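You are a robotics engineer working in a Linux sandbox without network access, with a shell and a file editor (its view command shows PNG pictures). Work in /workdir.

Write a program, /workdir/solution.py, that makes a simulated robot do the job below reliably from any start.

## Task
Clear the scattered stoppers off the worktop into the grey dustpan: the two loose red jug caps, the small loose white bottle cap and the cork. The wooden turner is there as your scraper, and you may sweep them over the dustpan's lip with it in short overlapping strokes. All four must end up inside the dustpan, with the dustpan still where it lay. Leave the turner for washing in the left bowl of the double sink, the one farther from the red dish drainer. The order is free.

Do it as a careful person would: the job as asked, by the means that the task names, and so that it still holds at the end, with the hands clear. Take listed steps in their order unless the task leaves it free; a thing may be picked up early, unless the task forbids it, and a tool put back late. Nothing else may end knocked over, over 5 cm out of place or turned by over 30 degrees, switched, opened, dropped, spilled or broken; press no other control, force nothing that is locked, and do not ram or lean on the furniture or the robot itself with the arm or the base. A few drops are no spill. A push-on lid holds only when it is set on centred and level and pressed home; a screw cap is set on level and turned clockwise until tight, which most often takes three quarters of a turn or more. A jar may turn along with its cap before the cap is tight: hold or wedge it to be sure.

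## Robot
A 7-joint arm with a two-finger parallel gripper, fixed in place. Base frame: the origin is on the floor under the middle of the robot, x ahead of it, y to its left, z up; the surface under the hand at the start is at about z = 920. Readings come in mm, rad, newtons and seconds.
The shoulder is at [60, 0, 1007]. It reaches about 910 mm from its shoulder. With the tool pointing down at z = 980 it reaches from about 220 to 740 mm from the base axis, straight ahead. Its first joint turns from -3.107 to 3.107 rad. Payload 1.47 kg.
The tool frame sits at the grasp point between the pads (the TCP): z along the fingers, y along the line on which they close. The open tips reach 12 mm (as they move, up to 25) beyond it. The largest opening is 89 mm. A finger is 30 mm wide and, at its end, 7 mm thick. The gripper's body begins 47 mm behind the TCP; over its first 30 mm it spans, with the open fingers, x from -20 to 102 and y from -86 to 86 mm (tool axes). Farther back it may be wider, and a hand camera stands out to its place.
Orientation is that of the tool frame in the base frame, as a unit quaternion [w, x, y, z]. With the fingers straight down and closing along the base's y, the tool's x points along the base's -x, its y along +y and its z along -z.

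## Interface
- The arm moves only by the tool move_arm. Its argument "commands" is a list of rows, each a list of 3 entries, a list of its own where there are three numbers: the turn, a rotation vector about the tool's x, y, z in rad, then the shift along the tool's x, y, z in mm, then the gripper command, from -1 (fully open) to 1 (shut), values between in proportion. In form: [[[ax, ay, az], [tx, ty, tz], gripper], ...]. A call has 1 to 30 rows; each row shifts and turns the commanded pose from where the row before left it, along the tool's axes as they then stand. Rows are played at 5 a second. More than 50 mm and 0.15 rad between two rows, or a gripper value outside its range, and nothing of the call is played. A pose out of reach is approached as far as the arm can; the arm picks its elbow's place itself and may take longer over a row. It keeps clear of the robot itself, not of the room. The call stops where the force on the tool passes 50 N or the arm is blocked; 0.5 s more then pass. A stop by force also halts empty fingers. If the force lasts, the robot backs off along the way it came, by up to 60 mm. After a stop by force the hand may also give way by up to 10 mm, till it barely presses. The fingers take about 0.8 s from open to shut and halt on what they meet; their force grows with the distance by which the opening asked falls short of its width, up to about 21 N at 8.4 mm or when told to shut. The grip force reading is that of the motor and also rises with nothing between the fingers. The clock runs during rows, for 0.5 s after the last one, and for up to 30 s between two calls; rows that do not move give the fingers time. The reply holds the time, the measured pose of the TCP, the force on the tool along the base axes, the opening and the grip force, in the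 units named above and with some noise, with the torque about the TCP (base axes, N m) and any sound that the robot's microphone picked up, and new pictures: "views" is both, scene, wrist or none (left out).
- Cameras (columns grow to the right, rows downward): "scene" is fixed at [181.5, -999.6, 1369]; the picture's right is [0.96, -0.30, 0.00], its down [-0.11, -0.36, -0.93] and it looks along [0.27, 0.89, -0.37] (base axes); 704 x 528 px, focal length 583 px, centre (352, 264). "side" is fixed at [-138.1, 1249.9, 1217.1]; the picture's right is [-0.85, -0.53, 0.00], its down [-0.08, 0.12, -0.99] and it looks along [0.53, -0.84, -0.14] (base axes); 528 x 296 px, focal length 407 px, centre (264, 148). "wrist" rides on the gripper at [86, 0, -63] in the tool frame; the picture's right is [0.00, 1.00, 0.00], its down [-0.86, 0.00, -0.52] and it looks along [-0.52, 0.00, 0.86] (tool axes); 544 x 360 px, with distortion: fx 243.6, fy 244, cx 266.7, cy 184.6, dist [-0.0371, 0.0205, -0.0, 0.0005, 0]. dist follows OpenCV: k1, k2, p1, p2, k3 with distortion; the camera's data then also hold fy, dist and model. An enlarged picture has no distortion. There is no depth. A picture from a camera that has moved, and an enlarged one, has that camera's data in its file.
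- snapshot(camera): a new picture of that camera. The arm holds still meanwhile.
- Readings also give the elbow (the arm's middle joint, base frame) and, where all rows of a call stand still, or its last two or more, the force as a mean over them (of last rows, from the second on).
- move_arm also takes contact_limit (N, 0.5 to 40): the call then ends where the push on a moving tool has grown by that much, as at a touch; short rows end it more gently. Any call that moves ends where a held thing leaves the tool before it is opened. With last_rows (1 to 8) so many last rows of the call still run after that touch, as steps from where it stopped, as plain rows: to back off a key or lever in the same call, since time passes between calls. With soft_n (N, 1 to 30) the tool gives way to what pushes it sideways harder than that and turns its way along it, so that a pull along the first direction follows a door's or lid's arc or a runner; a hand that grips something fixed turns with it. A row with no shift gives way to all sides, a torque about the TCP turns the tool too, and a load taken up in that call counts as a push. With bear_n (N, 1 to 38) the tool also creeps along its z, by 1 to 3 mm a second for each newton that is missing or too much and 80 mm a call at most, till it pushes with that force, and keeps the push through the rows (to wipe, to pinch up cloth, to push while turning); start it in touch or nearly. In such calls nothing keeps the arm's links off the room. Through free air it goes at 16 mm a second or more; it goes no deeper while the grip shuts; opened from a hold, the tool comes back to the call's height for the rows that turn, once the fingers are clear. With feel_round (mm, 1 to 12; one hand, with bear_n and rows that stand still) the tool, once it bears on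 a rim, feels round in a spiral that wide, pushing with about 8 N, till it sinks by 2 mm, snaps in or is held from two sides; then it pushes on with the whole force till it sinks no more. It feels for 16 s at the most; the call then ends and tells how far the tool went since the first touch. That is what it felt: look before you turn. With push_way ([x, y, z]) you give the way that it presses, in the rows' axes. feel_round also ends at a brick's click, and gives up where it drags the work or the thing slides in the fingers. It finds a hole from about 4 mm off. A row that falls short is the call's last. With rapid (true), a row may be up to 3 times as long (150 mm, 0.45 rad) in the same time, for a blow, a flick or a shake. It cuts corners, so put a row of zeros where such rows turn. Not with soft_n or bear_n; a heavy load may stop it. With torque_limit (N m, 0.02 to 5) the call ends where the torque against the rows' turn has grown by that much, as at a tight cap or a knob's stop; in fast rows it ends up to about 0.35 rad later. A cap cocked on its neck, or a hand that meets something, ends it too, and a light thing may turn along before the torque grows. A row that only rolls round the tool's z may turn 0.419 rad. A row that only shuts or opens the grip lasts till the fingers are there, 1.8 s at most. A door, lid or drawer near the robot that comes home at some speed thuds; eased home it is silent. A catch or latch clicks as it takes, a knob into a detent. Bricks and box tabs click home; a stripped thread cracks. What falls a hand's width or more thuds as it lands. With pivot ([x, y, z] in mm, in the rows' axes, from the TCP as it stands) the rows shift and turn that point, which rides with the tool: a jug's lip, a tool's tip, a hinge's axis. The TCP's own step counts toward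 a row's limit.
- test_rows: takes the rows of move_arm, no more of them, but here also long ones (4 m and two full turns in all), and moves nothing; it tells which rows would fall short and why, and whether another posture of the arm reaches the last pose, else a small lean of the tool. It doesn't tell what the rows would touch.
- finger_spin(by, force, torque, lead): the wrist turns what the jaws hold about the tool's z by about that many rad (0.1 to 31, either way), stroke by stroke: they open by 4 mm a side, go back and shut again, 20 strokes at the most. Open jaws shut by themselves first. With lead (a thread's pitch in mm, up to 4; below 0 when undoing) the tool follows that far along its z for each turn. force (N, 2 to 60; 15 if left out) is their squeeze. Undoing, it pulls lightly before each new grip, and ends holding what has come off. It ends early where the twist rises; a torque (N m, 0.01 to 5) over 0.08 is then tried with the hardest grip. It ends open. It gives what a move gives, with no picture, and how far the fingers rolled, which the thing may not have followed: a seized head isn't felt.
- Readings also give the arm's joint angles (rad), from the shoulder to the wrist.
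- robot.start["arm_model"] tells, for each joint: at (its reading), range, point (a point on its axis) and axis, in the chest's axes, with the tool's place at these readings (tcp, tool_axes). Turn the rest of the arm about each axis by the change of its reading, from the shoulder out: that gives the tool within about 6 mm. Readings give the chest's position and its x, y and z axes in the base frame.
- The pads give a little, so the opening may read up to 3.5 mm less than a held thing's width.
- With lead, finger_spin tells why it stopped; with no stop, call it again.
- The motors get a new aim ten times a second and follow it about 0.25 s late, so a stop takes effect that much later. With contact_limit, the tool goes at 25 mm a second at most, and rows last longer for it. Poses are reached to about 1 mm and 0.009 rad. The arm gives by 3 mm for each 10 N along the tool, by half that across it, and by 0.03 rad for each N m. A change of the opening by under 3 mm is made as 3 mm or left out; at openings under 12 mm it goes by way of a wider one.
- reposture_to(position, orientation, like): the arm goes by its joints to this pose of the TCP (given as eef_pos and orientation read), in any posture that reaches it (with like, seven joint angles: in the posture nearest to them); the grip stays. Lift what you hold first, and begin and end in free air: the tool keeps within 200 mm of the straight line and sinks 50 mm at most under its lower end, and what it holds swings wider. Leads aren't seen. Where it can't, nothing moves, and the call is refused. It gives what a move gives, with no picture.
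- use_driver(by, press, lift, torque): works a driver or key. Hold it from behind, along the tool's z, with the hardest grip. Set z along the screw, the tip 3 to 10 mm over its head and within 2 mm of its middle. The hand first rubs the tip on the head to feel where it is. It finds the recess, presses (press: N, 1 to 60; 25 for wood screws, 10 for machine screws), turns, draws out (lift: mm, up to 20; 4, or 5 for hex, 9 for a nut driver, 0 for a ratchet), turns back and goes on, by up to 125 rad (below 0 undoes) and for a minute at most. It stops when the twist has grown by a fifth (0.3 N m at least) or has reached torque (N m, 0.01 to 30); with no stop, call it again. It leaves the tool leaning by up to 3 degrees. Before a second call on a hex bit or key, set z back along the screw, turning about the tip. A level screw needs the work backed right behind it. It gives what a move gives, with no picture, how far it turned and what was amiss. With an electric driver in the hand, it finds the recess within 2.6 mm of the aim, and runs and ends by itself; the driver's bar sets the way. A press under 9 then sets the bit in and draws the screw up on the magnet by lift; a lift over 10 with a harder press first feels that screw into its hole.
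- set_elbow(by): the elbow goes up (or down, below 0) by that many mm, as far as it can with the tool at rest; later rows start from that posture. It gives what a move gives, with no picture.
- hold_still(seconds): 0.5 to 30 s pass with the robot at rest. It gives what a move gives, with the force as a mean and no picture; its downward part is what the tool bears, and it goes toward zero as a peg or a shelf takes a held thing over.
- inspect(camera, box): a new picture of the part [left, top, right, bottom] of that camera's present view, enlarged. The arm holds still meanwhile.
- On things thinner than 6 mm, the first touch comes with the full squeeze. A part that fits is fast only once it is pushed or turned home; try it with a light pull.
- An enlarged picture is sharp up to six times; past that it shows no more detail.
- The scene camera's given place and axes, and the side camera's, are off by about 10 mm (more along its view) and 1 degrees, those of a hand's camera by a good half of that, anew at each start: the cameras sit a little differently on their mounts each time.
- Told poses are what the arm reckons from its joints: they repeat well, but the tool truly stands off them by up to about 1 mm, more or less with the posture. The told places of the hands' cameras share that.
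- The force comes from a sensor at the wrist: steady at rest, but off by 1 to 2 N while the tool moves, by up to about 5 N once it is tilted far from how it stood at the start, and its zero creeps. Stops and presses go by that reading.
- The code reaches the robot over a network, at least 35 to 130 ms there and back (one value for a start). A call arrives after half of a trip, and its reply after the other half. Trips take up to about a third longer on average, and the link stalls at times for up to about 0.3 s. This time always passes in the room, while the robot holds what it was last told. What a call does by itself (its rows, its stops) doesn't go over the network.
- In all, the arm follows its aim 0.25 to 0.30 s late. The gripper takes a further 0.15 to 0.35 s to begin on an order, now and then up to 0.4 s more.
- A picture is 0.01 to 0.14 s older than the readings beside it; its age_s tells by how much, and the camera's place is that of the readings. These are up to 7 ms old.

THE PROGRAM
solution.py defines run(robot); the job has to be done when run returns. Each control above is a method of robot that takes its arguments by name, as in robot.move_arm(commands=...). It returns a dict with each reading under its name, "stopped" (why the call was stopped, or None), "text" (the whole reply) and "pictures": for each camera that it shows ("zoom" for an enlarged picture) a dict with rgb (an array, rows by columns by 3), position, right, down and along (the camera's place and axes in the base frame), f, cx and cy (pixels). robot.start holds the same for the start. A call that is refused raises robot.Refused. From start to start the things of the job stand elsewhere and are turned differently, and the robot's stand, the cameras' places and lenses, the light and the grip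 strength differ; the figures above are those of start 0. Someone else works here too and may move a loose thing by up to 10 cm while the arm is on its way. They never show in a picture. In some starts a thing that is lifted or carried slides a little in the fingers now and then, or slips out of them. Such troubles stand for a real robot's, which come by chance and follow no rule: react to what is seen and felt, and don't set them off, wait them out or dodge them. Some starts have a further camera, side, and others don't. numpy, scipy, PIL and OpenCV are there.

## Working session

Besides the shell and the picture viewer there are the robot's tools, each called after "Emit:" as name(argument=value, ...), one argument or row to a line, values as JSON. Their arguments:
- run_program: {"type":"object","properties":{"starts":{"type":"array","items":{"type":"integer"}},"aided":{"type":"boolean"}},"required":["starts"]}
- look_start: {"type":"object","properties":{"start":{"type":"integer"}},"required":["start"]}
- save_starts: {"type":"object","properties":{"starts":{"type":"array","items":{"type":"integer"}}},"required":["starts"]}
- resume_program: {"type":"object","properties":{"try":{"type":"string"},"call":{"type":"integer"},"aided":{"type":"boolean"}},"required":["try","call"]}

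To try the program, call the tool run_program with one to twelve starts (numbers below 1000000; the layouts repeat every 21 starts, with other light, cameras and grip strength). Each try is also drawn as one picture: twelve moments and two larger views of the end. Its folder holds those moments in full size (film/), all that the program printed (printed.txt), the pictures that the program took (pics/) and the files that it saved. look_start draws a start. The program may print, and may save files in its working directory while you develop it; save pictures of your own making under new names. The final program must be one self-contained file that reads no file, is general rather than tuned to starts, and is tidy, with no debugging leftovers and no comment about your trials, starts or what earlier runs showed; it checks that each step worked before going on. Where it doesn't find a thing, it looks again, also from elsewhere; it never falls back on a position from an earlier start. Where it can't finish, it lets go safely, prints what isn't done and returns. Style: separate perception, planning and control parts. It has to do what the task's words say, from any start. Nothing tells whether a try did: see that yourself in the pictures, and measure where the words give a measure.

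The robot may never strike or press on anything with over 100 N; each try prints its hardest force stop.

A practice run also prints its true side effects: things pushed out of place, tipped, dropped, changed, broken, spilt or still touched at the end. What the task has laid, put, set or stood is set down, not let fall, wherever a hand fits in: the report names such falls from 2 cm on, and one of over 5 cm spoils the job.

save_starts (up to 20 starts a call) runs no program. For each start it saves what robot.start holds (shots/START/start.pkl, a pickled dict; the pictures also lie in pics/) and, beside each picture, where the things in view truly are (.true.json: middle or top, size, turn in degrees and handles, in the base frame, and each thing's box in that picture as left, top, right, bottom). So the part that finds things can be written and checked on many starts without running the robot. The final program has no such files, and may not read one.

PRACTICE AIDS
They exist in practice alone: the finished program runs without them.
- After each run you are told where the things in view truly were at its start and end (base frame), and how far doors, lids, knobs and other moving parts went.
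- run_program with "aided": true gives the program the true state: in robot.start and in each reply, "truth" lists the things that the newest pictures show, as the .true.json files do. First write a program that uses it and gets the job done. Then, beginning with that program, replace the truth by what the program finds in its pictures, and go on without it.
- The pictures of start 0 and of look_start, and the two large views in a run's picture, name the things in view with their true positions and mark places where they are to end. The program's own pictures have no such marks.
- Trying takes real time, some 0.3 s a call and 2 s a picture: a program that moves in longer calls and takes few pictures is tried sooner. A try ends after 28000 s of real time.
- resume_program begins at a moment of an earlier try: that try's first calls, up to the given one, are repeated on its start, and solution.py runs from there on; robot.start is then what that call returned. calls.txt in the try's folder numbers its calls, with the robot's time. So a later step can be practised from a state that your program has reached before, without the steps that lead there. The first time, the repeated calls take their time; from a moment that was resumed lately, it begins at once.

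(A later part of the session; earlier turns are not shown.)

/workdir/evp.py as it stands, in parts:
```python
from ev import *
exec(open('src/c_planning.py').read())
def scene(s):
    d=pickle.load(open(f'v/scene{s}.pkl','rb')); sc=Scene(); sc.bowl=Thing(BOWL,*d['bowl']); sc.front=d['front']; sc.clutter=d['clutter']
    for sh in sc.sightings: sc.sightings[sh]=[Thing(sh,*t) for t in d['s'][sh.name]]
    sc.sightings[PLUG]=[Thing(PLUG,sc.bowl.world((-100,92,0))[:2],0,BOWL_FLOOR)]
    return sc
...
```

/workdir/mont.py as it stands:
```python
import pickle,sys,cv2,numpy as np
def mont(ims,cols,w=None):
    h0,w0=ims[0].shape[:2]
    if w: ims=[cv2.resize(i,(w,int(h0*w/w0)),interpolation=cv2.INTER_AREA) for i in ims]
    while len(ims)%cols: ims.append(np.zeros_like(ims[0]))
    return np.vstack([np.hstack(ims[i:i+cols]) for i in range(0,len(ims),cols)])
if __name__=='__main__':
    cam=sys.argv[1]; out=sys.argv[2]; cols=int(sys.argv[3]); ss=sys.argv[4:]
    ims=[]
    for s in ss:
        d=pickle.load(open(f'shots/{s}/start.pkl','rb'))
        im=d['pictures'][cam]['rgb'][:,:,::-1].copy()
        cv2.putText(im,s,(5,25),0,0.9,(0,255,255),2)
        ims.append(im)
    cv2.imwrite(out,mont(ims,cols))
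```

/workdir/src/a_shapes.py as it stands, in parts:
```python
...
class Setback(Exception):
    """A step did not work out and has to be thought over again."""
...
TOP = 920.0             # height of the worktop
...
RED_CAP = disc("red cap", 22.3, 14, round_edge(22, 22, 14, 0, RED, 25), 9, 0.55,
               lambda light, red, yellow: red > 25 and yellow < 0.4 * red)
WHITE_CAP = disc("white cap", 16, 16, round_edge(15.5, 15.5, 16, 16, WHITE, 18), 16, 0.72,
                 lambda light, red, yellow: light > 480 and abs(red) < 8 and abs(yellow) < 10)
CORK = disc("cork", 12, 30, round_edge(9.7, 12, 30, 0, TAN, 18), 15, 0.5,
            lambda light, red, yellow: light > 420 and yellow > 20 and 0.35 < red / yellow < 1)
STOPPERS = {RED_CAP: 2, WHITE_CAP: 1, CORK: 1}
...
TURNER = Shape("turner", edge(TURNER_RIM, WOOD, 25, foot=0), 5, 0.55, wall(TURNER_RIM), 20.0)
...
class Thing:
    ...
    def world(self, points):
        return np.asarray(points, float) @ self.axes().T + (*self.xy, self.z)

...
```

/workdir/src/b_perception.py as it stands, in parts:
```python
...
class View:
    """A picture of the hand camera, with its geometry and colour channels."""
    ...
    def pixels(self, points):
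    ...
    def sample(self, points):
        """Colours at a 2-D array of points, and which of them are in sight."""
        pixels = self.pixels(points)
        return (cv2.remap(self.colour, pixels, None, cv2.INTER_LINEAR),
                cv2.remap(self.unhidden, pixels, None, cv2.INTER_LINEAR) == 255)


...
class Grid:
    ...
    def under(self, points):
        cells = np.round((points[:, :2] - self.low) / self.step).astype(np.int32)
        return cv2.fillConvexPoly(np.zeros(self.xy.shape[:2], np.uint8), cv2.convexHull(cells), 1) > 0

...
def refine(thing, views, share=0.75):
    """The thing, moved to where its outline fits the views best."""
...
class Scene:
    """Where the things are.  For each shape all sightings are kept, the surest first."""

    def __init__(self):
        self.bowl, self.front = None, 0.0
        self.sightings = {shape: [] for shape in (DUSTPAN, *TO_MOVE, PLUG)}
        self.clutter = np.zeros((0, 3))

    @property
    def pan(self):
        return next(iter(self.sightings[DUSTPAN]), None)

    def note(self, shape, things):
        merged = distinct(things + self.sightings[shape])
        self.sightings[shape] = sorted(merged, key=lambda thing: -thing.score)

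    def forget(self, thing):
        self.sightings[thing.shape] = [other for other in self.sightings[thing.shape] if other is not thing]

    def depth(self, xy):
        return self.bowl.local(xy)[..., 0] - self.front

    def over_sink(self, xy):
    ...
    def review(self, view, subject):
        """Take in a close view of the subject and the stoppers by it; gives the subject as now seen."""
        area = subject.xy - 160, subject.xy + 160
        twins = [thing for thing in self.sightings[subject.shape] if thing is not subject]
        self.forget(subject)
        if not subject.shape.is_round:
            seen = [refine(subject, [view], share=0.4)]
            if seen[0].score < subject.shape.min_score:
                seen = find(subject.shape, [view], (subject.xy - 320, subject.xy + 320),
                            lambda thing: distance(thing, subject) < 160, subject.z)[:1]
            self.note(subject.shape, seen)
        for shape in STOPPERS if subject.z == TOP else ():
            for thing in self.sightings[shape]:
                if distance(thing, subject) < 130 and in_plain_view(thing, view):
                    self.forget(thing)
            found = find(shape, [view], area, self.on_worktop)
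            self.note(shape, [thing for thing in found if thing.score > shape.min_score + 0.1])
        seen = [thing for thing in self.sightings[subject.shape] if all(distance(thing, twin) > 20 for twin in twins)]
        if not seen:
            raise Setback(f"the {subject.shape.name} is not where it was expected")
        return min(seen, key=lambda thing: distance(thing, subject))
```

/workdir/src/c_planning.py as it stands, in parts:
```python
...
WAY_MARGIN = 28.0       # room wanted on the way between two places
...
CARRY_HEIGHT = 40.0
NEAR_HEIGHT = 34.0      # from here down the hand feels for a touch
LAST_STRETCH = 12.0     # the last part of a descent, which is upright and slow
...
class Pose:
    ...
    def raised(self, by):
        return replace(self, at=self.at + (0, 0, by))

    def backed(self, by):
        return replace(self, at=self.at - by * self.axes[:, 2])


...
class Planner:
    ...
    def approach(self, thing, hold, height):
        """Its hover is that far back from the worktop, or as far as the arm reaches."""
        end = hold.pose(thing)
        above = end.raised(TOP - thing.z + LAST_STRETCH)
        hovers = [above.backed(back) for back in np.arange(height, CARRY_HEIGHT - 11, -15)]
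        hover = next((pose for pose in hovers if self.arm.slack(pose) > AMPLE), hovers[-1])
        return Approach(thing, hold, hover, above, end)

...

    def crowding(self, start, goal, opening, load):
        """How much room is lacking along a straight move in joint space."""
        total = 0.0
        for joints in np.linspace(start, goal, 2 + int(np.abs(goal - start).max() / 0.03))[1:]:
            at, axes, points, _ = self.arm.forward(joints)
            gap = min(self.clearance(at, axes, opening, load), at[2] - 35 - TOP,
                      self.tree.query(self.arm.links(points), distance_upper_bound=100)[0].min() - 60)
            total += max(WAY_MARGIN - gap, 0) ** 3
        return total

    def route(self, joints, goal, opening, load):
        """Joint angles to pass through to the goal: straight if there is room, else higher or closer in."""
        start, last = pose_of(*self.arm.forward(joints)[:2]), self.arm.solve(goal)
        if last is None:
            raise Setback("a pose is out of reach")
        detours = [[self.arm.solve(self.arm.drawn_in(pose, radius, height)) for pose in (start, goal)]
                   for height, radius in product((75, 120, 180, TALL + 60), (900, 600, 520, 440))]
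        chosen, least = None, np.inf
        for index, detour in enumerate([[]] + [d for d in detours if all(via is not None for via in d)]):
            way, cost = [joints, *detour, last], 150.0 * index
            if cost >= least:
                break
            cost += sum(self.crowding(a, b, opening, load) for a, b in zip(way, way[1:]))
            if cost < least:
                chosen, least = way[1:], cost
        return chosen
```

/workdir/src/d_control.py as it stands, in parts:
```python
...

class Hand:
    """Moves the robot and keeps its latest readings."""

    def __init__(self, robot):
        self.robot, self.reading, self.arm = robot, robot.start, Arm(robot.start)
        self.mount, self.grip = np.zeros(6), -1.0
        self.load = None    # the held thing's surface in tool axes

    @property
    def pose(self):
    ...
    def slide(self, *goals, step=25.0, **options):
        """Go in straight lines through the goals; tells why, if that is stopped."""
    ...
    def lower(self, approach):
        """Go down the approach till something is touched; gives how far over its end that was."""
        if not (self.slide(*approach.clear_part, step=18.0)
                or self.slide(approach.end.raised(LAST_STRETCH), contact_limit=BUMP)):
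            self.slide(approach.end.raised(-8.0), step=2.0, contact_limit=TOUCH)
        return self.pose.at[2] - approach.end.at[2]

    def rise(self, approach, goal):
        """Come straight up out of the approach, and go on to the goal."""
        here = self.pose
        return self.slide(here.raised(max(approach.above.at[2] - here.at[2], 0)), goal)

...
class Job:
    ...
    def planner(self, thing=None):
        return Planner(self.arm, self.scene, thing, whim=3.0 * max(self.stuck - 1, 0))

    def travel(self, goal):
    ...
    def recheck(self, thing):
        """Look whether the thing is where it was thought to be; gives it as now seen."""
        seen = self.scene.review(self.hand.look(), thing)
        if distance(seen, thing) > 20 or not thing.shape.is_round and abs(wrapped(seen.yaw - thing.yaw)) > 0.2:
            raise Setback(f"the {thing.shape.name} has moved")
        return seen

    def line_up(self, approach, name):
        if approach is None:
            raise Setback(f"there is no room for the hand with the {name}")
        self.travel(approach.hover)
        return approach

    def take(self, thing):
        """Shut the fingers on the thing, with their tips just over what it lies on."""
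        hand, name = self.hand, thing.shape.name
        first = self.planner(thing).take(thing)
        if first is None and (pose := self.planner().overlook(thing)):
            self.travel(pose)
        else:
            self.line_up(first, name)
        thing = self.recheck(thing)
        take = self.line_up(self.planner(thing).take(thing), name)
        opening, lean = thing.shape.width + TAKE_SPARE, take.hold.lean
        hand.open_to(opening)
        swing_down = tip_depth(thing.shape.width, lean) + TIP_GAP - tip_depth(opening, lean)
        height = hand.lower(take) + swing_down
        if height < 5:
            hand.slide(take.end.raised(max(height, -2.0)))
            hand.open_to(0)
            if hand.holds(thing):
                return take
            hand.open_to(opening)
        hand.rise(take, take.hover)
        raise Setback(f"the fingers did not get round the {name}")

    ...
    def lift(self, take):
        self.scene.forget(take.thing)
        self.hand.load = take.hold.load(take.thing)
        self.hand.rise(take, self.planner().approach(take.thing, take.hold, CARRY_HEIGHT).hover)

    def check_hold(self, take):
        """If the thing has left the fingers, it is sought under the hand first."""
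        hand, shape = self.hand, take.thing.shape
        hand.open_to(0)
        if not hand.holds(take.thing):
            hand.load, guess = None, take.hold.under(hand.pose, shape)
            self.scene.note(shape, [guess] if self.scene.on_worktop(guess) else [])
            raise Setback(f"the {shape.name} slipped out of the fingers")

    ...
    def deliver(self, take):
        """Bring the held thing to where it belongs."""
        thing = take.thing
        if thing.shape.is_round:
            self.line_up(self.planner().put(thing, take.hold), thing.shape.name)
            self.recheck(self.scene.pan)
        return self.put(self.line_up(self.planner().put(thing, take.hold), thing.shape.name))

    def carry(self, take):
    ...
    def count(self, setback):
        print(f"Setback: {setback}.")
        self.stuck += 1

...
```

```bash
cd /workdir; for d in runs/020*; do echo == $d; grep -v -E "^review|^survey" $d/out.txt | cut -c1-150; tail -2 $d/printed.txt; done
```

```text
== runs/020_start0
  lower red cap L10 lee 16 h -5.3 dxy [0.5 0.6] F [-0.4, 0.3, 0.5] w 70.8 t 58.4 
  shut 44.7 20.9 z 945.8 [0.0, 0.1, -0.2]
  shut 44.7 20.4 z 997.9 [-0.2, 0.2, -0.4]
  SWING the held thing left the tool; the commanded pose is now the measured one [ 1.   0.7  0.   0.9 -0.   1.3 -0. ] [ 1.   0.7  0.   0.9 -0.   1.3  
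SETBACK #11 the arm did not get through: the held thing left the tool; the commanded pose is now the measured one t 67.8
  shut 0.0 17.2 z 1017.6 [-0.2, 0.1, 0.0]
SETBACK #11 the red cap slipped out of the fingers t 69.5
  lower white cap L20 lee 16 h -3.6 dxy [0.5 0.8] F [-0.5, 0.0, 0.7] w 57.9 t 86.8 
  shut 31.2 20.9 z 948.6 [-0.1, 0.2, -0.1]
  shut 31.2 20.6 z 998.6 [0.0, 0.2, -0.3]
  lower white cap L20 lee 16 h 3.7 dxy [-0.4  0.2] F [-0.3, 0.1, 0.4] w 31.2 t 102.4 
  lower red cap L20 lee 16 h -5.4 dxy [-0.1  0.1] F [-0.3, -0.1, 0.5] w 70.8 t 121.8 
  shut 44.1 20.8 z 947.3 [-0.2, 0.2, -0.3]
  shut 44.1 20.9 z 997.5 [0.0, 0.2, -0.2]
  lower red cap L20 lee 16 h 3.1 dxy [ 0.7 -0. ] F [-0.3, 0.0, 0.5] w 44.1 t 137.1 
  lower cork L30 lee 16 h -2.5 dxy [ 0.2 -0.4] F [-0.6, 0.1, 0.9] w 50.1 t 155.1 
  shut 23.1 21.0 z 949.7 [-0.3, 0.1, -0.1]
  shut 23.1 21.0 z 995.8 [-0.4, 0.2, -0.1]
  SWING the held thing left the tool; the commanded pose is now the measured one [ 1.   0.6  0.   1.1 -0.   0.9  0. ] [ 0.6  0.3  0.   1.7  0.   0.7 -
SETBACK #18 the arm did not get through: the held thing left the tool; the commanded pose is now the measured one t 161.9
  shut 0.0 16.0 z 1033.9 [-0.2, 0.1, 0.1]
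SETBACK #18 the cork slipped out of the fingers t 162.7
  lower turner L0 lee 16 h -2.2 dxy [-0.1  0. ] F [-0.2, 0.1, 0.5] w 46.5 t 174.2 
  shut 20.1 20.8 z 945.4 [0.1, 0.0, 0.2]
  SWING None [ 0.5  0.1  0.   1.9 -0.   0.6  0. ] [ 0.5  0.1  0.1  1.9 -0.   0.6  0. ]
SETBACK #20 the cork is not where it was expected t 196.1
  lower turner L0 lee 10 h -8.1 dxy [0.6 0.1] F [0.0, 0.3, -0.1] w 45.9 t 208.3 NO TOUCH
  shut 19.5 20.8 z 931.8 [0.0, 0.1, -0.5]
  shut 19.5 20.8 z 985.5 [-0.2, 0.0, -0.7]
  lower turner L0 lee 16 h -0.4 dxy [ 0.7 -0.5] F [0.0, -0.2, 0.1] w 19.5 t 223.0 
  SWING None [ 0.4  0.   0.   2.  -0.   0.6  0. ] [ 0.5  0.  -0.1  2.   0.   0.6  0. ]
  lower cork L30 lee 16 h -2.7 dxy [0.3 0. ] F [-0.8, 0.0, 0.6] w 50.4 t 280.4 
  shut 23.1 21.0 z 949.2 [-0.4, 0.3, 0.1]
  shut 23.1 21.0 z 996.4 [-0.3, 0.2, -0.4]
  lower cork L30 lee 14 h 6.3 dxy [0.6 0.3] F [-0.7, -0.1, 0.8] w 22.8 t 293.4 
real 660
Setback: the cork is not where it was expected.
Done: the stoppers are in the dustpan and the turner is in the left sink bowl.
== runs/020_start1
  SWING None [1.2 0.  0.  1.8 0.  1.2 0. ] [ 0.9  0.   0.3  1.8 -0.   1.2  0. ]
  lower red cap L10 lee 16 h -5.6 dxy [0.4 0.2] F [0.1, -0.6, 3.4] w 71.2 t 59.7 NO TOUCH
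  shut 44.9 28.0 z 946.0 [-1.6, 0.0, 3.1]
  shut 44.9 27.8 z 995.3 [0.3, 0.5, -0.7]
  lower red cap L10 lee 16 h 3.5 dxy [-0.4  0.4] F [0.2, -0.3, 0.6] w 44.9 t 72.4 
  lower red cap L20 lee 16 h -5.6 dxy [-0.8  0.4] F [0.1, 0.4, 0.5] w 70.9 t 89.5 
  shut 44.9 28.1 z 947.5 [0.4, 1.0, -0.8]
  shut 44.9 28.2 z 997.3 [0.4, 0.5, -0.5]
  lower red cap L20 lee 15 h 3.6 dxy [-0.5  0.4] F [0.4, -0.1, 0.6] w 44.9 t 103.1 
  lower white cap L35 lee 16 h -3.2 dxy [-0.7 -0. ] F [0.0, 1.2, 0.2] w 57.6 t 121.2 
  shut 31.2 27.3 z 949.2 [0.4, 1.5, -0.6]
  shut 31.2 27.6 z 994.2 [0.5, 1.6, -0.8]
  lower white cap L35 lee 14 h 3.9 dxy [-0.5  0.1] F [0.2, -0.2, 0.6] w 31.2 t 136.5 
  SWING None [ 1.6 -0.3  0.   2.1  0.   1.1  0. ] [ 1.5 -0.3  0.1  2.1  0.   1.1 -0. ]
  lower cork L10 lee 16 h -2.6 dxy [-0.1  0.1] F [0.4, 0.1, 0.6] w 50.1 t 154.0 
  shut 23.1 27.5 z 947.3 [0.2, 0.2, -0.2]
  shut 23.1 28.0 z 1000.0 [0.0, 0.1, -0.1]
  SWING the held thing left the tool; the commanded pose is now the measured one [ 1.7  0.7  0.   0.9 -0.2  1.5  1.1] [ 1.7  0.7 -0.   0.9 -0.2  1.5  
SETBACK #20 the arm did not get through: the held thing left the tool; the commanded pose is now the measured one t 162.0
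  shut 0.0 21.0 z 1018.4 [0.5, 0.4, -0.2]
SETBACK #20 the cork slipped out of the fingers t 162.8
  lower turner L0 lee 16 h -2.4 dxy [-0.   0.1] F [-0.2, -0.2, 0.8] w 46.4 t 216.0 
  shut 20.0 27.6 z 945.6 [0.1, -0.1, 0.0]
  lower turner L0 lee 10 h -8.6 dxy [-0.   0.3] F [0.4, -0.1, 0.1] w 46.0 t 243.3 NO TOUCH
  shut 19.6 28.5 z 930.6 [0.2, 0.2, -0.1]
  shut 20.0 28.1 z 985.9 [0.2, 0.1, -0.3]
  SWING the held thing left the tool; the commanded pose is now the measured one [ 0.3  0.7  0.   0.9  0.   1.5 -1.3] [ 0.3  0.7 -0.   1.   0.   1.5 -
SETBACK #33 the arm did not get through: the held thing left the tool; the commanded pose is now the measured one t 250.0
  shut 0.0 23.1 z 1005.0 [0.2, 0.2, -0.1]
SETBACK #33 the turner slipped out of the fingers t 250.9
real 672
Setback: the turner slipped out of the fingers.
Done: the stoppers are in the dustpan and the turner is in the left sink bowl.
== runs/020_start2
  SWING None [ 1.7 -0.4  0.   1.9  0.   0.9 -0. ] [ 1.6 -0.4  0.   1.9  0.   0.9 -0. ]
  lower red cap L0 lee 16 h -5.8 dxy [0.6 0.4] F [0.1, 0.3, 2.2] w 71.3 t 59.3 NO TOUCH
  shut 44.8 26.8 z 943.3 [-0.6, -0.5, 2.6]
  shut 44.8 27.0 z 994.8 [-0.3, 0.0, 0.1]
  lower red cap L0 lee 16 h 3.1 dxy [ 0.1 -0. ] F [-0.4, -0.4, 0.5] w 44.8 t 73.8 
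  SWING None [ 0.2 -0.1  0.   1.9  0.1  1.2 -0.6] [ 0.4 -0.1 -0.2  1.9  0.1  1.2 -0.6]
  lower red cap L10 lee 16 h -5.8 dxy [ 0.9 -0.6] F [-0.1, -0.5, 2.9] w 71.3 t 88.5 NO TOUCH
  shut 44.8 27.2 z 945.4 [-0.5, 0.0, 2.5]
  shut 44.8 26.5 z 995.9 [-0.1, 0.0, -0.2]
  lower red cap L10 lee 16 h 3.1 dxy [-0.4 -0.2] F [-0.6, -0.6, 0.6] w 44.8 t 102.8 
  lower white cap L10 lee 16 h -3.9 dxy [0.5 0.6] F [-0.5, -0.2, 0.1] w 57.6 t 119.1 
  shut 31.1 26.9 z 947.4 [-0.3, -0.1, -0.2]
  shut 31.1 26.8 z 998.3 [-0.5, -0.2, -0.2]
  lower white cap L10 lee 14 h 3.3 dxy [-0.3  0.3] F [-0.6, -0.5, 0.5] w 31.1 t 136.0 
  lower cork L20 lee 16 h -3.1 dxy [0.1 0.1] F [-0.4, -0.5, 0.5] w 50.4 t 151.4 
  shut 23.2 26.6 z 949.2 [-0.5, -0.6, 0.0]
  shut 23.2 26.8 z 998.2 [-0.5, -0.7, -0.1]
  lower cork L20 lee 16 h 2.8 dxy [ 0.  -0.5] F [-0.2, -0.6, 0.8] w 23.2 t 169.1 
  lower turner L0 lee 16 h -2.9 dxy [-0.1  0.2] F [-0.5, -0.3, 0.9] w 45.5 t 190.2 
  shut 20.0 26.8 z 945.3 [-0.6, -0.5, 0.2]
  lower turner L0 lee 10 h -8.4 dxy [ 0.2 -0.4] F [-0.6, -0.2, 0.3] w 45.5 t 215.4 NO TOUCH
  shut 19.6 27.2 z 931.3 [-0.2, -0.3, 0.1]
  shut 19.6 27.1 z 985.6 [-0.3, -0.3, -0.3]
  lower turner L0 lee 16 h -0.9 dxy [-0.4 -0.4] F [-0.4, 0.0, 0.7] w 19.6 t 229.4 
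real 559
Done: the stoppers are in the dustpan and the turner is in the left sink bowl.
== runs/020_start3
  SWING None [-0.2 -0.   0.   1.8  0.   1.4 -0. ] [-0.1 -0.  -0.1  1.8 -0.   1.4  0. ]
  lower red cap L0 lee 16 h -5.9 dxy [ 0.2 -0. ] F [-1.2, -0.2, 3.2] w 71.2 t 59.6 NO TOUCH
  shut 44.4 28.1 z 943.6 [-1.3, 0.3, 3.5]
  shut 44.4 28.0 z 994.4 [-0.3, -0.3, -0.3]
  lower red cap L0 lee 16 h 3.6 dxy [0.4 0.6] F [-0.7, -0.4, 0.8] w 44.4 t 71.6 
  lower red cap L0 lee 16 h -5.8 dxy [0.3 0.2] F [-0.8, -0.9, 3.5] w 70.8 t 84.7 NO TOUCH
  shut 44.9 27.8 z 943.5 [0.2, -0.5, 2.6]
  shut 44.9 27.2 z 994.8 [-0.1, -0.3, 0.0]
  lower red cap L0 lee 14 h 3.5 dxy [0.2 0.8] F [-0.1, -0.4, 0.5] w 44.9 t 98.0 
  lower white cap L10 lee 16 h -3.9 dxy [-0.1 -0.4] F [-0.2, 0.1, 1.1] w 57.6 t 114.5 
  shut 31.6 28.1 z 947.3 [0.0, -0.3, 0.2]
  shut 31.6 27.6 z 998.7 [0.2, -0.1, 0.2]
  lower white cap L10 lee 15 h 3.2 dxy [-0. -0.] F [0.0, -0.2, 0.8] w 31.6 t 129.8 
  lower cork L10 lee 16 h -2.9 dxy [0.2 0.3] F [0.0, 0.2, 0.8] w 49.6 t 144.8 
  shut 23.6 27.8 z 947.4 [0.0, -0.2, 0.0]
  shut 23.6 28.4 z 999.2 [0.0, -0.2, 0.0]
  lower cork L10 lee 16 h 3.2 dxy [-0.1 -0.5] F [-0.1, -0.2, 1.0] w 23.6 t 156.8 
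SETBACK #22 the cork is not where it was expected t 160.5
  lower turner L0 lee 16 h -2.3 dxy [ 0.6 -0.3] F [0.0, 0.2, 0.9] w 46.4 t 173.6 
  shut 19.9 27.9 z 946.0 [0.3, -0.1, 0.2]
  SWING None [-1.1  0.2  0.   1.6  0.   1.4 -1.1] [-1.1  0.2 -0.1  1.6  0.   1.4 -1.2]
  lower turner L0 lee 10 h -8.5 dxy [ 0.5 -0.5] F [0.2, 0.0, 0.0] w 46.0 t 206.9 NO TOUCH
  shut 19.6 27.7 z 931.9 [-0.1, 0.1, 0.3]
  shut 19.6 27.9 z 985.1 [0.2, 0.0, -0.5]
  SWING None [-1.2  0.8  0.   0.9  0.   1.5 -1.2] [-1.2  0.8 -0.1  0.9  0.   1.5 -1.2]
  lower turner L0 lee 16 h -0.7 dxy [0.3 0. ] F [0.3, -0.3, 0.3] w 19.6 t 220.2 
real 608
Setback: the cork is not where it was expected.
Done: the stoppers are in the dustpan and the turner is in the left sink bowl.
```

```bash
cd /workdir; awk '$2>235 && $2<256' runs/020_start1/calls.txt; grep -E "^review|^survey|SETB" runs/020_start1/out.txt | cut -c1-190 | tail -12;  grep -E "^review|^survey|SETB" runs/020_start3/out.txt | cut -c1-190 | tail -8; grep -E "^review|^survey|SETB" runs/020_start0/out.txt | cut -c1-190 | tail -17
```

```text
136 235.8 s reposture_to
137 235.9 s snapshot
138 237.4 s move_arm
139 239.0 s move_arm
140 240.5 s move_arm
141 243.3 s move_arm
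142 244.2 s move_arm
143 245.6 s move_arm
144 247.0 s move_arm
145 247.8 s move_arm
146 250.0 s reposture_to
147 250.9 s move_arm
148 252.7 s move_arm
149 255.1 s reposture_to
review #18 dus(18,727,30) 0.94 -> dus(16,729,30) 0.93 | red(64,773) 0.99 red(82,718) 0.97
review #19 whi(33,827) 1.00 -> whi(33,826) 1.00 | red(64,775) 0.99 red(82,718) 0.98
review #20 cor(66,466) 0.93 -> cor(66,466) 0.96 |
SETBACK #20 the arm did not get through: the held thing left the tool; the commanded pose is now the measured one t 162.0
SETBACK #20 the cork slipped out of the fingers t 162.8
survey lef(687,222,45) 0.79 dus(16,729,31) 0.88 red(80,724) 0.97 red(62,780) 0.96 whi(33,829) 0.96 cor(37,678) 0.93 tur(497,447,-156) 0.95 sin(553,216) 0.96
review #32 tur(497,447,-156) 0.95 -> tur(497,447,-156) 0.96 |
review #33 tur(518,216,-90) 1.00 -> tur(519,218,-90) 0.92 | sin(553,216) 0.96
SETBACK #33 the arm did not get through: the held thing left the tool; the commanded pose is now the measured one t 250.0
SETBACK #33 the turner slipped out of the fingers t 250.9
survey lef(687,222,45) 0.79 dus(16,729,31) 0.88 red(81,723) 0.97 red(62,779) 0.95 whi(33,827) 0.97 cor(38,678) 0.93 tur(689,223,-91) 0.97 sin(554,215) 0.97
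review #45 dus(16,729,31) 0.88 -> dus(17,727,30) 0.89 | red(65,777) 0.99 red(83,721) 0.99 whi(35,826) 0.99 cor(41,675) 0.98
review #20 cor(496,-185) 0.96 -> cor(496,-185) 0.95 |
review #21 dus(775,154,-147) 0.73 -> dus(775,154,-147) 0.77 | red(698,146) 0.96 red(718,93) 0.93 whi(726,193) 0.99
SETBACK #22 the cork is not where it was expected t 160.5
review #23 tur(537,-398,52) 0.90 -> tur(536,-399,52) 0.95 |
review #24 tur(249,-481,-0) 1.00 -> tur(252,-482,-0) 0.93 | sin(249,-518) 0.88
review #25 tur(255,-624,-0) 1.00 -> tur(257,-624,-1) 0.97 | sin(249,-518) 0.88
survey lef(255,-652,-45) 0.85 dus(774,156,-146) 0.83 red(702,152) 0.88 red(722,97) 0.85 whi(731,194) 0.93 cor(776,108) 0.86 tur(257,-626,-1) 0.91 sin(251,-519) 0.88
review #37 dus(774,156,-146) 0.83 -> dus(773,156,-146) 0.91 | red(719,96) 0.98 red(700,149) 0.98 whi(729,193) 0.99 cor(774,106) 0.98
review #13 dus(449,681,-75) 0.87 -> dus(451,681,-76) 0.91 | red(424,600) 1.00
review #14 whi(504,628) 1.00 -> whi(503,629) 1.00 | red(424,595) 0.95
review #15 red(548,131) 0.94 -> red(550,132) 0.99 | cor(650,101) 0.98
review #16 dus(451,681,-76) 0.91 -> dus(452,680,-76) 0.51 | red(424,595) 0.95 whi(503,629) 1.00
review #17 red(419,655) 1.00 -> red(420,653) 0.98 | red(426,592) 0.96 whi(503,629) 1.00
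review #18 cor(650,101) 0.98 -> cor(649,102) 0.93 |
SETBACK #18 the arm did not get through: the held thing left the tool; the commanded pose is now the measured one t 161.9
SETBACK #18 the cork slipped out of the fingers t 162.7
review #19 tur(487,-70,159) 0.95 -> tur(486,-70,159) 0.95 |
SETBACK #20 the cork is not where it was expected t 196.1
review #21 tur(519,-261,-136) 1.00 -> tur(519,-259,-136) 0.89 | sin(544,-286) 0.91
review #22 tur(623,-357,-136) 1.00 -> tur(624,-353,-135) 0.98 | sin(544,-286) 0.91
survey lef(643,-377,-0) 0.75 dus(450,682,-75) 0.87 red(427,599) 0.92 red(420,659) 0.92 whi(504,632) 0.94 cor(655,249) 0.84 tur(626,-353,-135) 0.94 tur(292,89,91) 0.57 sin(544,-286) 0.91
review #34 cor(655,249) 0.84 -> cor(654,248) 0.92 |
review #35 dus(450,682,-75) 0.87 -> dus(451,681,-76) 0.93 | red(427,599) 0.92 red(420,659) 0.92 whi(504,632) 0.94
review #36 cor(488,686) 1.00 -> cor(488,687) 0.97 | red(418,655) 0.96 red(424,594) 0.95 whi(503,629) 1.00
review #37 dus(451,681,-76) 0.93 -> dus(449,682,-75) 0.91 | red(425,597) 0.98 red(419,657) 0.98 whi(504,631) 0.99 cor(490,690) 0.98
```

View /workdir/runs/020_start1/film.png

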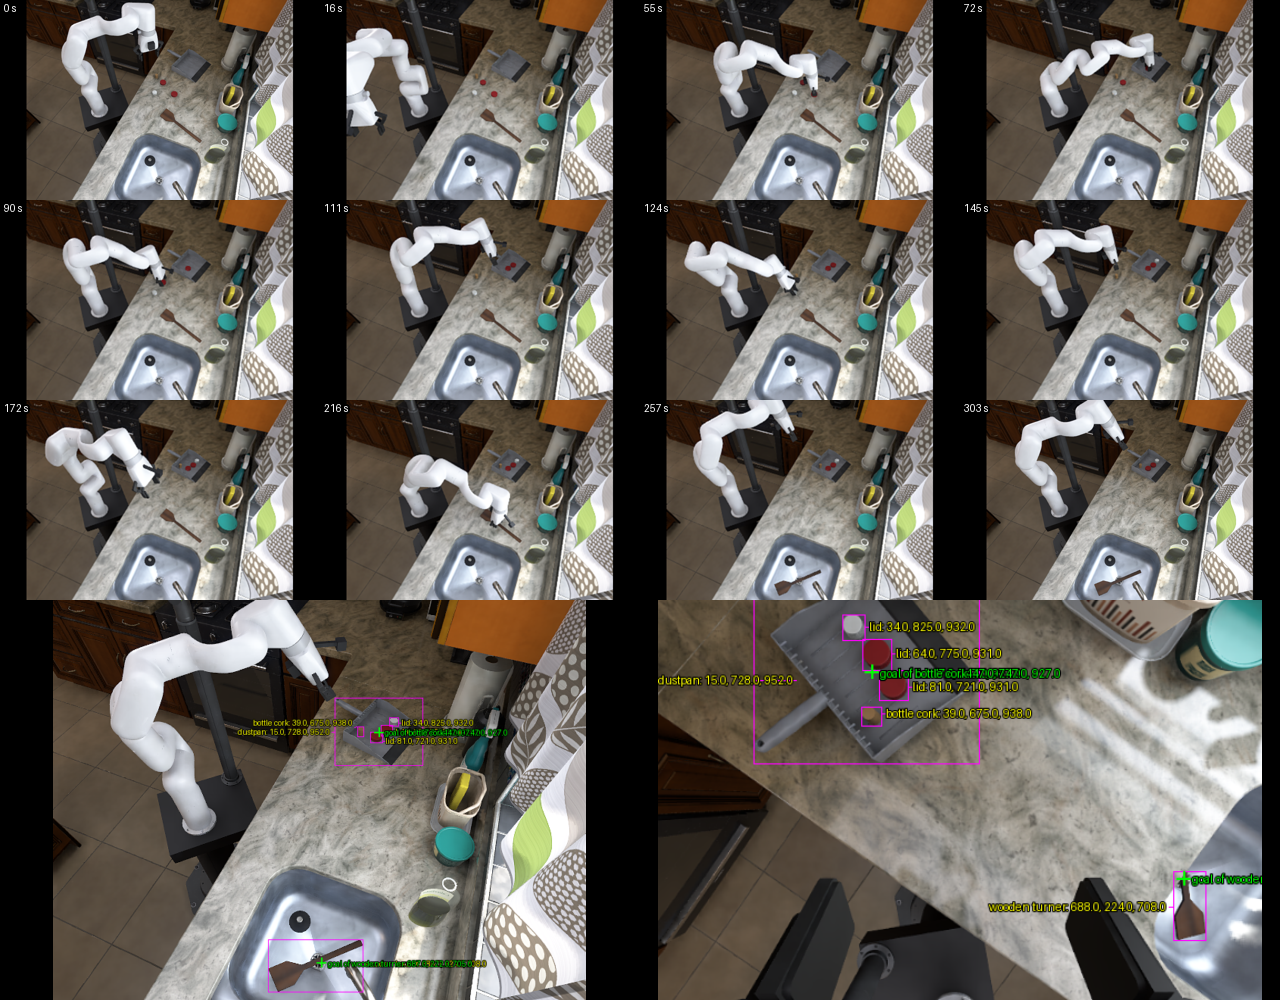

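```bash
cd /workdir; export OMP_NUM_THREADS=1; cat > lk.py <<'EOF'
import sys,pickle,glob
exec(open('src/a_shapes.py').read()+open('src/b_perception.py').read())
from mont import mont
np.set_printoptions(precision=1,suppress=True,linewidth=200)
def load(run):
    L=pickle.load(open(f'runs/{run}/log.pkl','rb'))
    return [View(d,d['reading'],L[-1]['mount'] if i<11 else d['mount'],d['load']) for i,d in enumerate(L)]
def draw(v,things=()):
    m=v.rgb[:,:,::-1].copy(); m[cv2.morphologyEx(v.unhidden,cv2.MORPH_GRADIENT,np.ones((2,2)))>0]=(0,255,255)
    for t in things:
        for p in v.pixels(t.world(t.shape.outline[:,0])): cv2.circle(m,tuple(map(int,p)),1,(0,255,0),-1)
    return m
if __name__=='__main__':
    cv2.imwrite('v/a.png',mont([draw(load(a.split(':')[0])[int(a.split(':')[1])]) for a in sys.argv[1:]],2))
EOF
python3 lk.py 020_start3:22 020_start0:16 020_start3:21 020_start0:20
```

```text
(no output)
```

View /workdir/v/a.png

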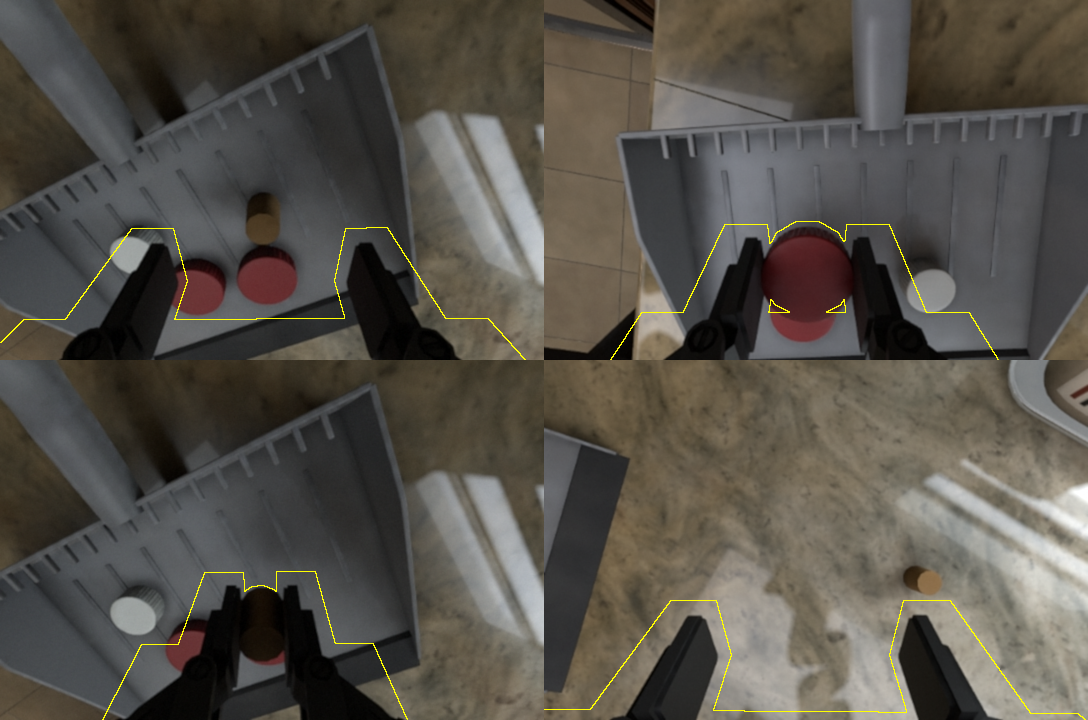

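```bash
cd /workdir; export OMP_NUM_THREADS=1; cat > t4.py <<'EOF'
from lk import *
import re
def tint(t,v):
    m=t.world(t.shape.outline[:,0]*(.4,.4,0)+(0,0,t.shape.level))[None]; a,ok=v.sample(m); return np.median(a[ok],0) if ok.any() else None
V=load('020_start3'); t=refine(Thing(CORK,np.array([772.,107])),[V[22]]); print(t.xy,t.score,tint(t,V[22]))
for run in sorted(glob.glob('runs/020*')):
    V=load(run[5:])
    for l in open(run+'/out.txt'):
        m=re.match(r'review #(\d+) .* -> (\w+)\((-?\d+),(-?\d+)(?:,(-?\d+))?\) (\S+)',l)
        if m and m[2] in('cor','tur','whi','red'):
            v=V[int(m[1])]; xy=np.array([m[3],m[4]],float)
            if m[2]=='tur':
                t=Thing(TURNER,xy,np.radians(float(m[5]))); t=Thing(CORK,t.world((110,0,0))[:2],z=910)
            else: t=Thing({'cor':CORK,'whi':WHITE_CAP,'red':RED_CAP}[m[2]],xy)
            print(run[-7:],m[2],tint(t,v),'bg %.0f'%np.median(v.colour[:200,:,0]))
EOF
python3 t4.py | sort -k2,2 -s
```

```text
[769.7 105.6] 0.9225246442210361 [410.7  22.2  39. ]
_start0 cor [478.7  21.6  34.1] bg 500
_start0 cor [468.2  21.7  34.9] bg 479
_start0 cor [456.3  22.4  33.5] bg 442
_start1 cor [466.8  26.8  36.7] bg 490
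_start2 cor [493.5  25.9  41.3] bg 512
_start2 cor [466.6  29.9  39.9] bg 461
_start3 cor [472.5  20.2  36.5] bg 493
_start0 red [452.7  73.7  -5.2] bg 497
_start0 red [449.   87.8  -4.5] bg 512
_start0 red [422.9  75.3  -4.8] bg 450
_start1 red [448.8  82.1  -3.1] bg 504
_start1 red [417.6  70.8  -1.9] bg 459
_start1 red [428.2  92.7  -3.7] bg 489
_start1 red [396.6  89.5  -2.6] bg 450
_start2 red [473.1  74.8   0.7] bg 510
_start2 red [459.3  62.9   1. ] bg 450
_start2 red [466.4  82.7   0.7] bg 516
_start2 red [437.   68.7   1.6] bg 442
_start3 red [448.9  72.4  -3. ] bg 489
_start3 red [438.9  54.9  -2.1] bg 450
_start3 red [452.1  74.1  -3.1] bg 497
_start3 red [425.5  67.7  -2.7] bg 438
_start0 tur [437.5  17.8   9.2] bg 515
_start0 tur [459.6  16.6   7.5] bg 527
_start0 tur [536.6  -7.5  -7.7] bg 512
_start1 tur [443.8  23.5  12.7] bg 521
_start1 tur [444.3  21.5  10.9] bg 519
_start2 tur [458.3  25.7  16.8] bg 527
_start2 tur [441.9  24.7  14.9] bg 514
_start2 tur [428.7  25.3  15.3] bg 489
_start3 tur [414.1  22.9  18.2] bg 511
_start3 tur [439.3  17.6  11.1] bg 511
_start3 tur [418.7  16.9  10.6] bg 474
_start0 whi [549.  -2.  -0.] bg 513
_start0 whi [510.8  -0.6   0.5] bg 448
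_start1 whi [539.8   1.8   1.6] bg 507
_start1 whi [513.1   3.3   3. ] bg 444
_start2 whi [556.4   1.5   3.5] bg 523
_start2 whi [514.9   5.6   6.1] bg 468
_start3 whi [535.8  -3.3   0.6] bg 500
_start3 whi [508.6  -2.8   0.9] bg 440
```

```bash
cd /workdir; export OMP_NUM_THREADS=1; cat > ed.py <<'EOF'
def sub(f,*pairs):
    s=open(f).read()
    for a,b in pairs:
        assert s.count(a)==1,(f,a,s.count(a))
        s=s.replace(a,b)
    open(f,'w').write(s)
EOF
python3 - <<'EOF'
from ed import sub
sub('src/a_shapes.py',
("light > 420 and yellow > 20","light > 375 and yellow > 20"),
("light > 480 and abs(red) < 8 and abs(yellow) < 10","light > 460 and abs(red) < 9 and abs(yellow) < 11"),
)
sub('src/b_perception.py',
("area = subject.xy - 160, subject.xy + 160","area = subject.xy - 240, subject.xy + 240"),
("share=0.4)]","share=0.3)]"),
)
sub('src/c_planning.py',
("""    @property
    def clear_part(self):
        \"\"\"The poses after the hover that are too high to meet anything.\"\"\"
        if self.thing.z == TOP:
            return [self.above.backed(NEAR_HEIGHT - LAST_STRETCH)]
        return [self.above, self.end.raised(NEAR_HEIGHT)]
""","""    def free_part(self, start):
        \"\"\"The way through free air, from the hover or, into the bowl, straight off its rim.\"\"\"
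        if self.thing.z == TOP:
            return [self.above.backed(NEAR_HEIGHT - LAST_STRETCH)]
        off_rim = start.raised(10.0)
        return [off_rim, self.end.raised(off_rim.at[2] - self.end.at[2]), self.end.raised(NEAR_HEIGHT)]
"""),
("""            total += max(WAY_MARGIN - gap, 0) ** 3
""","""            total += max(WAY_MARGIN - gap, 0) ** 3
            if load is not None:
                total += 4 * max(60 - self.scene.depth(at[:2]), 0) + 0.2 * (at[2] - TOP)
"""),
("""How much room is lacking along a straight move in joint space.""","""The cost of a straight move in joint space: lack of room, and a long fall under a load."""),
("def crowding(","def risk("),("self.crowding(","self.risk("),
)
sub('src/d_control.py',
("""self.slide(*approach.clear_part, step=18.0)
""","""self.slide(*approach.free_part(self.pose), step=28.0)
"""),
("""    def line_up(self, approach, name):
        if approach is None:
            raise Setback(f"there is no room for the hand with the {name}")
        self.travel(approach.hover)
        return approach
""","""    def line_up(self, approach):
        self.travel(approach.hover)
        return approach
"""),
("""            self.line_up(first, name)
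        thing = self.recheck(thing)
        take = self.line_up(self.planner(thing).take(thing), name)
""","""            self.line_up(feasible(first, thing))
        thing = self.recheck(thing)
        take = self.line_up(feasible(self.planner(thing).take(thing), thing))
"""),
("""class Hand:
""","""def feasible(plan, thing):
    if plan is None:
        raise Setback(f"there is no room for the hand with the {thing.shape.name}")
    return plan


class Hand:
"""),
("""        self.hand.rise(take, self.planner().approach(take.thing, take.hold, CARRY_HEIGHT).hover)
""","""        if take.thing.shape.is_round:
            self.hand.rise(take, self.planner().approach(take.thing, take.hold, CARRY_HEIGHT).hover)
"""),
("""            hand.load, guess = None, take.hold.under(hand.pose, shape)
""","""            hand.load, self.stuck, guess = None, 0, take.hold.under(hand.pose, shape)
"""),
("""            self.line_up(self.planner().put(thing, take.hold), thing.shape.name)
            self.recheck(self.scene.pan)
        return self.put(self.line_up(self.planner().put(thing, take.hold), thing.shape.name))
""","""            if self.scene.pan is None:
                raise Setback("the dustpan is out of sight")
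            self.line_up(feasible(self.planner().put(thing, take.hold), thing))
            self.recheck(self.scene.pan)
        put = feasible(self.planner().put(thing, take.hold), thing)
        return self.put(self.line_up(put) if thing.shape.is_round else put)
"""),
)
EOF
python3 ev.py | cut -c1-170 | grep -E "F[0-9]|MISS"; python3 evp.py | cut -c1-230; cat src/*.py dev_tail.py > solution.py
```

```text
30 bowl 79/2/-1d | dus 80/4/-0d | red 94/1 90/1 | whi 92/1 | cor 93/2 F56 | tur 89/1/0d | sin 94/2 2608 17s
34 bowl 78/3/-0d | dus 92/1/-0d | red 95/2 94/2 | whi 95/1 | cor 89/2 F56 | tur 94/1/0d | sin 92/1 1952 13s
21 r L10 16/16 a0/0 @64,-38 w1:28,1:28|r L20 16/16 a0/0 @64,38 w1:28,1:28|w L20 16/13 a-30/40 @4,-57 w1:28,1:28|c L30 16/14 a0/20 @4,38 w1:28,1:28|S L0 al28 a-11 16/16 h2|t L0 10/16 a75/77 @-20,20 w1:28,1:28  4s
22 r L10 16/16 a-15/0 @64,-57 w1:28,1:24|r L25 16/15 a0/0 @64,38 w1:28,1:28|w L10 16/12 a0/-60 @4,-57 w1:28,3:17|c L20 16/9 a0/-20 @28,-0 w1:19,1:28|S L0 al28 a-22 16/16 h2|t L0 10/16 a65/71 @0,0 w1:28,1:28  6s
24 r L0 16/16 a0/-20 @64,-38 w1:28,1:28|r L0 16/14 a0/-60 @76,19 w1:28,1:28|w L10 16/14 a0/40 @16,-57 w1:28,1:28|c L10 16/16 a0/0 @28,38 w1:28,1:28|S L0 al28 a-88 16/16 h2|t L0 10/16 a68/72 @-20,20 w1:28,1:28  3s
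23 r L0 16/16 a0/0 @64,57 w1:28,3:28|r L10 16/16 a30/-20 @40,-0 w1:28,3:28|w L10 16/13 a0/-80 @-8,57 w3:21,3:20|c L20 16/16 a0/0 @64,-57 w1:20,1:28|S L0 al28 a-18 16/16 h2|t L0 10/16 a74/78 @-40,20 w3:28,1:28  5s
25 r L0 16/16 a0/0 @64,-38 w1:28,1:28|r L0 16/15 a0/-40 @28,38 w1:28,1:28|w L0 16/13 a0/-40 @16,-57 w1:20,1:28|c L10 16/16 a0/-40 @76,57 w1:28,1:28|S L0 al28 a29 16/16 h2|t L0 10/16 a77/81 @-20,0 w1:28,1:28  3s
27 r L0 16/16 a0/-40 @76,-76 w1:28,1:26|r L10 16/14 a0/0 @64,-19 w1:28,1:28|w L20 16/16 a0/-20 @64,38 w1:28,1:28|c L20 16/15 a0/60 @16,-57 w1:28,1:25|S L0 al28 a82 16/16 h2|t L0 10/16 a70/74 @-20,20 w1:18,1:28  4s
26 r L10 16/16 a0/0 @52,57 w1:28,3:28|r L20 16/14 a0/0 @52,-19 w1:26,1:28|w L35 16/13 a-45/-20 @64,-76 w1:28,1:28|c L10 16/11 a0/40 @4,57 w1:28,1:28|S L0 al28 a-7 16/16 h2|t L0 10/16 a70/76 @-40,0 w1:28,1:28  8s
28 r L0 16/16 a15/-20 @64,38 w1:28,1:28|r L0 16/13 a0/40 @76,-38 w1:28,3:27|w L10 16/14 a0/-40 @16,57 w1:28,1:28|c L10 16/15 a0/0 @28,-57 w1:28,1:28|S L0 al28 a1 16/16 h2|t L0 10/16 a71/76 @-20,0 w3:20,1:28  4s
29 r L0 16/16 a0/0 @64,-38 w1:28,1:28|r L0 16/16 a0/0 @64,38 w1:28,1:28|w L10 16/14 a0/-20 @16,-57 w1:28,1:28|c L25 16/15 a30/-60 @16,57 w1:28,3:28|S L0 al28 a80 16/16 h2|t L0 10/16 a75/77 @-20,20 w1:28,1:28  3s
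30 r L0 16/16 a0/0 @52,38 w1:28,3:28|r L0 16/16 a0/40 @16,-38 w1:28,3:26|w L10 16/16 a0/0 @76,-38 w1:28,1:28|c L0 16/14 a30/20 @4,38 w1:23,1:23|S L0 al28 a-15 16/16 h2|t L0 10/16 a72/77 @-20,-0 w1:28,1:28  3s
31 r L0 16/16 a0/0 @52,38 w1:28,3:28|r L0 16/14 a0/40 @4,-38 w1:28,3:14|w L10 16/15 a0/20 @64,-38 w3:22,1:28|c L20 16/13 a0/-40 @76,-76 w1:28,3:28|S L0 al28 a-28 16/16 h2|t L0 10/16 a75/80 @-40,-0 w1:28,1:28  4s
33 r L0 16/16 a0/0 @64,38 w1:28,1:28|r L0 16/13 a0/60 @4,38 w1:28,1:28|w L10 16/15 a0/0 @64,-38 w1:28,3:27|c L20 16/13 a0/-60 @16,-57 w3:28,3:25|S L0 al28 a-3 16/16 h2|t L0 10/16 a71/77 @-20,-0 w3:14,1:28  4s
32 r L25 16/13 a0/0 @52,38 w1:28,1:28|r L40 16/9 a0/0 @64,-38 w1:28,1:28|w L20 16/7 a-45/40 @4,57 w1:28,3:10|c L30 16/4 a0/20 @28,-19 w3:7,1:28|S L0 al28 a-10 16/16 h2|t L0 10/16 a68/72 @-20,20 w1:28,1:28  7s
34 r L0 16/16 a0/0 @64,-38 w1:28,1:28|r L0 16/15 a0/-40 @76,19 w1:28,1:28|w L10 16/14 a0/60 @16,-57 w1:28,1:28|c L10 16/16 a0/0 @40,57 w1:28,1:28|S L0 al28 a3 16/16 h2|t L0 10/16 a70/74 @-20,20 w1:28,1:28  3s
36 r L20 16/16 a0/0 @64,-38 w1:28,1:28|r L35 16/14 a0/0 @76,19 w1:28,1:28|w L20 16/9 a0/-40 @16,-57 w1:28,1:28|c L30 16/6 a0/40 @16,-0 w1:28,1:28|S L0 al28 a-84 16/16 h2|t L0 10/16 a70/75 @-20,-0 w1:28,1:28  6s
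35 r L0 16/12 a0/0 @28,-57 w1:28,3:23|r L20 16/16 a0/0 @64,38 w1:13,1:28|w L10 16/13 a0/-20 @76,-38 w1:28,1:28|c L10 16/11 a45/-40 @4,19 w1:28,3:14|S L0 al28 a-4 16/16 h2|t L0 10/16 a70/75 @-20,0 w1:12,1:28  7s
37 r L0 16/16 a0/0 @64,-38 w1:28,1:28|r L0 16/16 a0/40 @64,38 w1:28,1:28|w L10 16/14 a0/0 @16,-57 w1:28,1:28|c L0 16/14 a0/-20 @16,57 w1:28,3:28|S L0 al28 a-25 16/16 h2|t L0 10/16 a71/74 @-20,20 w1:20,1:28  2s
38 r L0 16/16 a0/20 @76,57 w1:28,3:24|r L10 16/16 a0/0 @64,-38 w3:19,1:28|w L10 16/14 a0/0 @28,38 w1:28,1:28|c L20 16/15 a0/0 @16,-57 w1:28,1:28|S L0 al28 a26 16/16 h2|t L0 10/16 a57/66 @-20,-0 w1:28,1:28  3s
39 r L0 16/16 a0/0 @64,38 w1:28,1:28|r L0 16/16 a0/-40 @64,-38 w1:28,1:28|w L0 16/16 a0/0 @4,38 w1:28,1:28|c L10 16/16 a0/20 @16,-57 w1:28,1:27|S L0 al28 a34 16/16 h2|t L0 10/16 a71/77 @-20,-0 w1:28,1:28  2s
40 r L0 16/15 a0/0 @76,-57 w1:28,1:28|r L10 16/16 a0/0 @76,19 w1:18,1:28|w L20 16/16 a0/60 @16,-57 w1:28,1:28|c L20 16/16 a0/0 @40,57 w1:28,1:28|S L0 al28 a-26 16/16 h2|t L0 10/16 a69/75 @-20,0 w1:28,1:28  4s
41 r L0 16/16 a-30/0 @64,38 w1:28,3:28|r L10 16/15 a-15/-60 @4,38 w3:28,3:23|w L10 16/16 a0/0 @64,-19 w3:21,1:28|c L20 16/14 a0/-20 @28,-57 w1:28,3:28|S L0 al28 a11 16/16 h2|t L0 10/16 a68/72 @-20,20 w3:20,1:28  4s
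```

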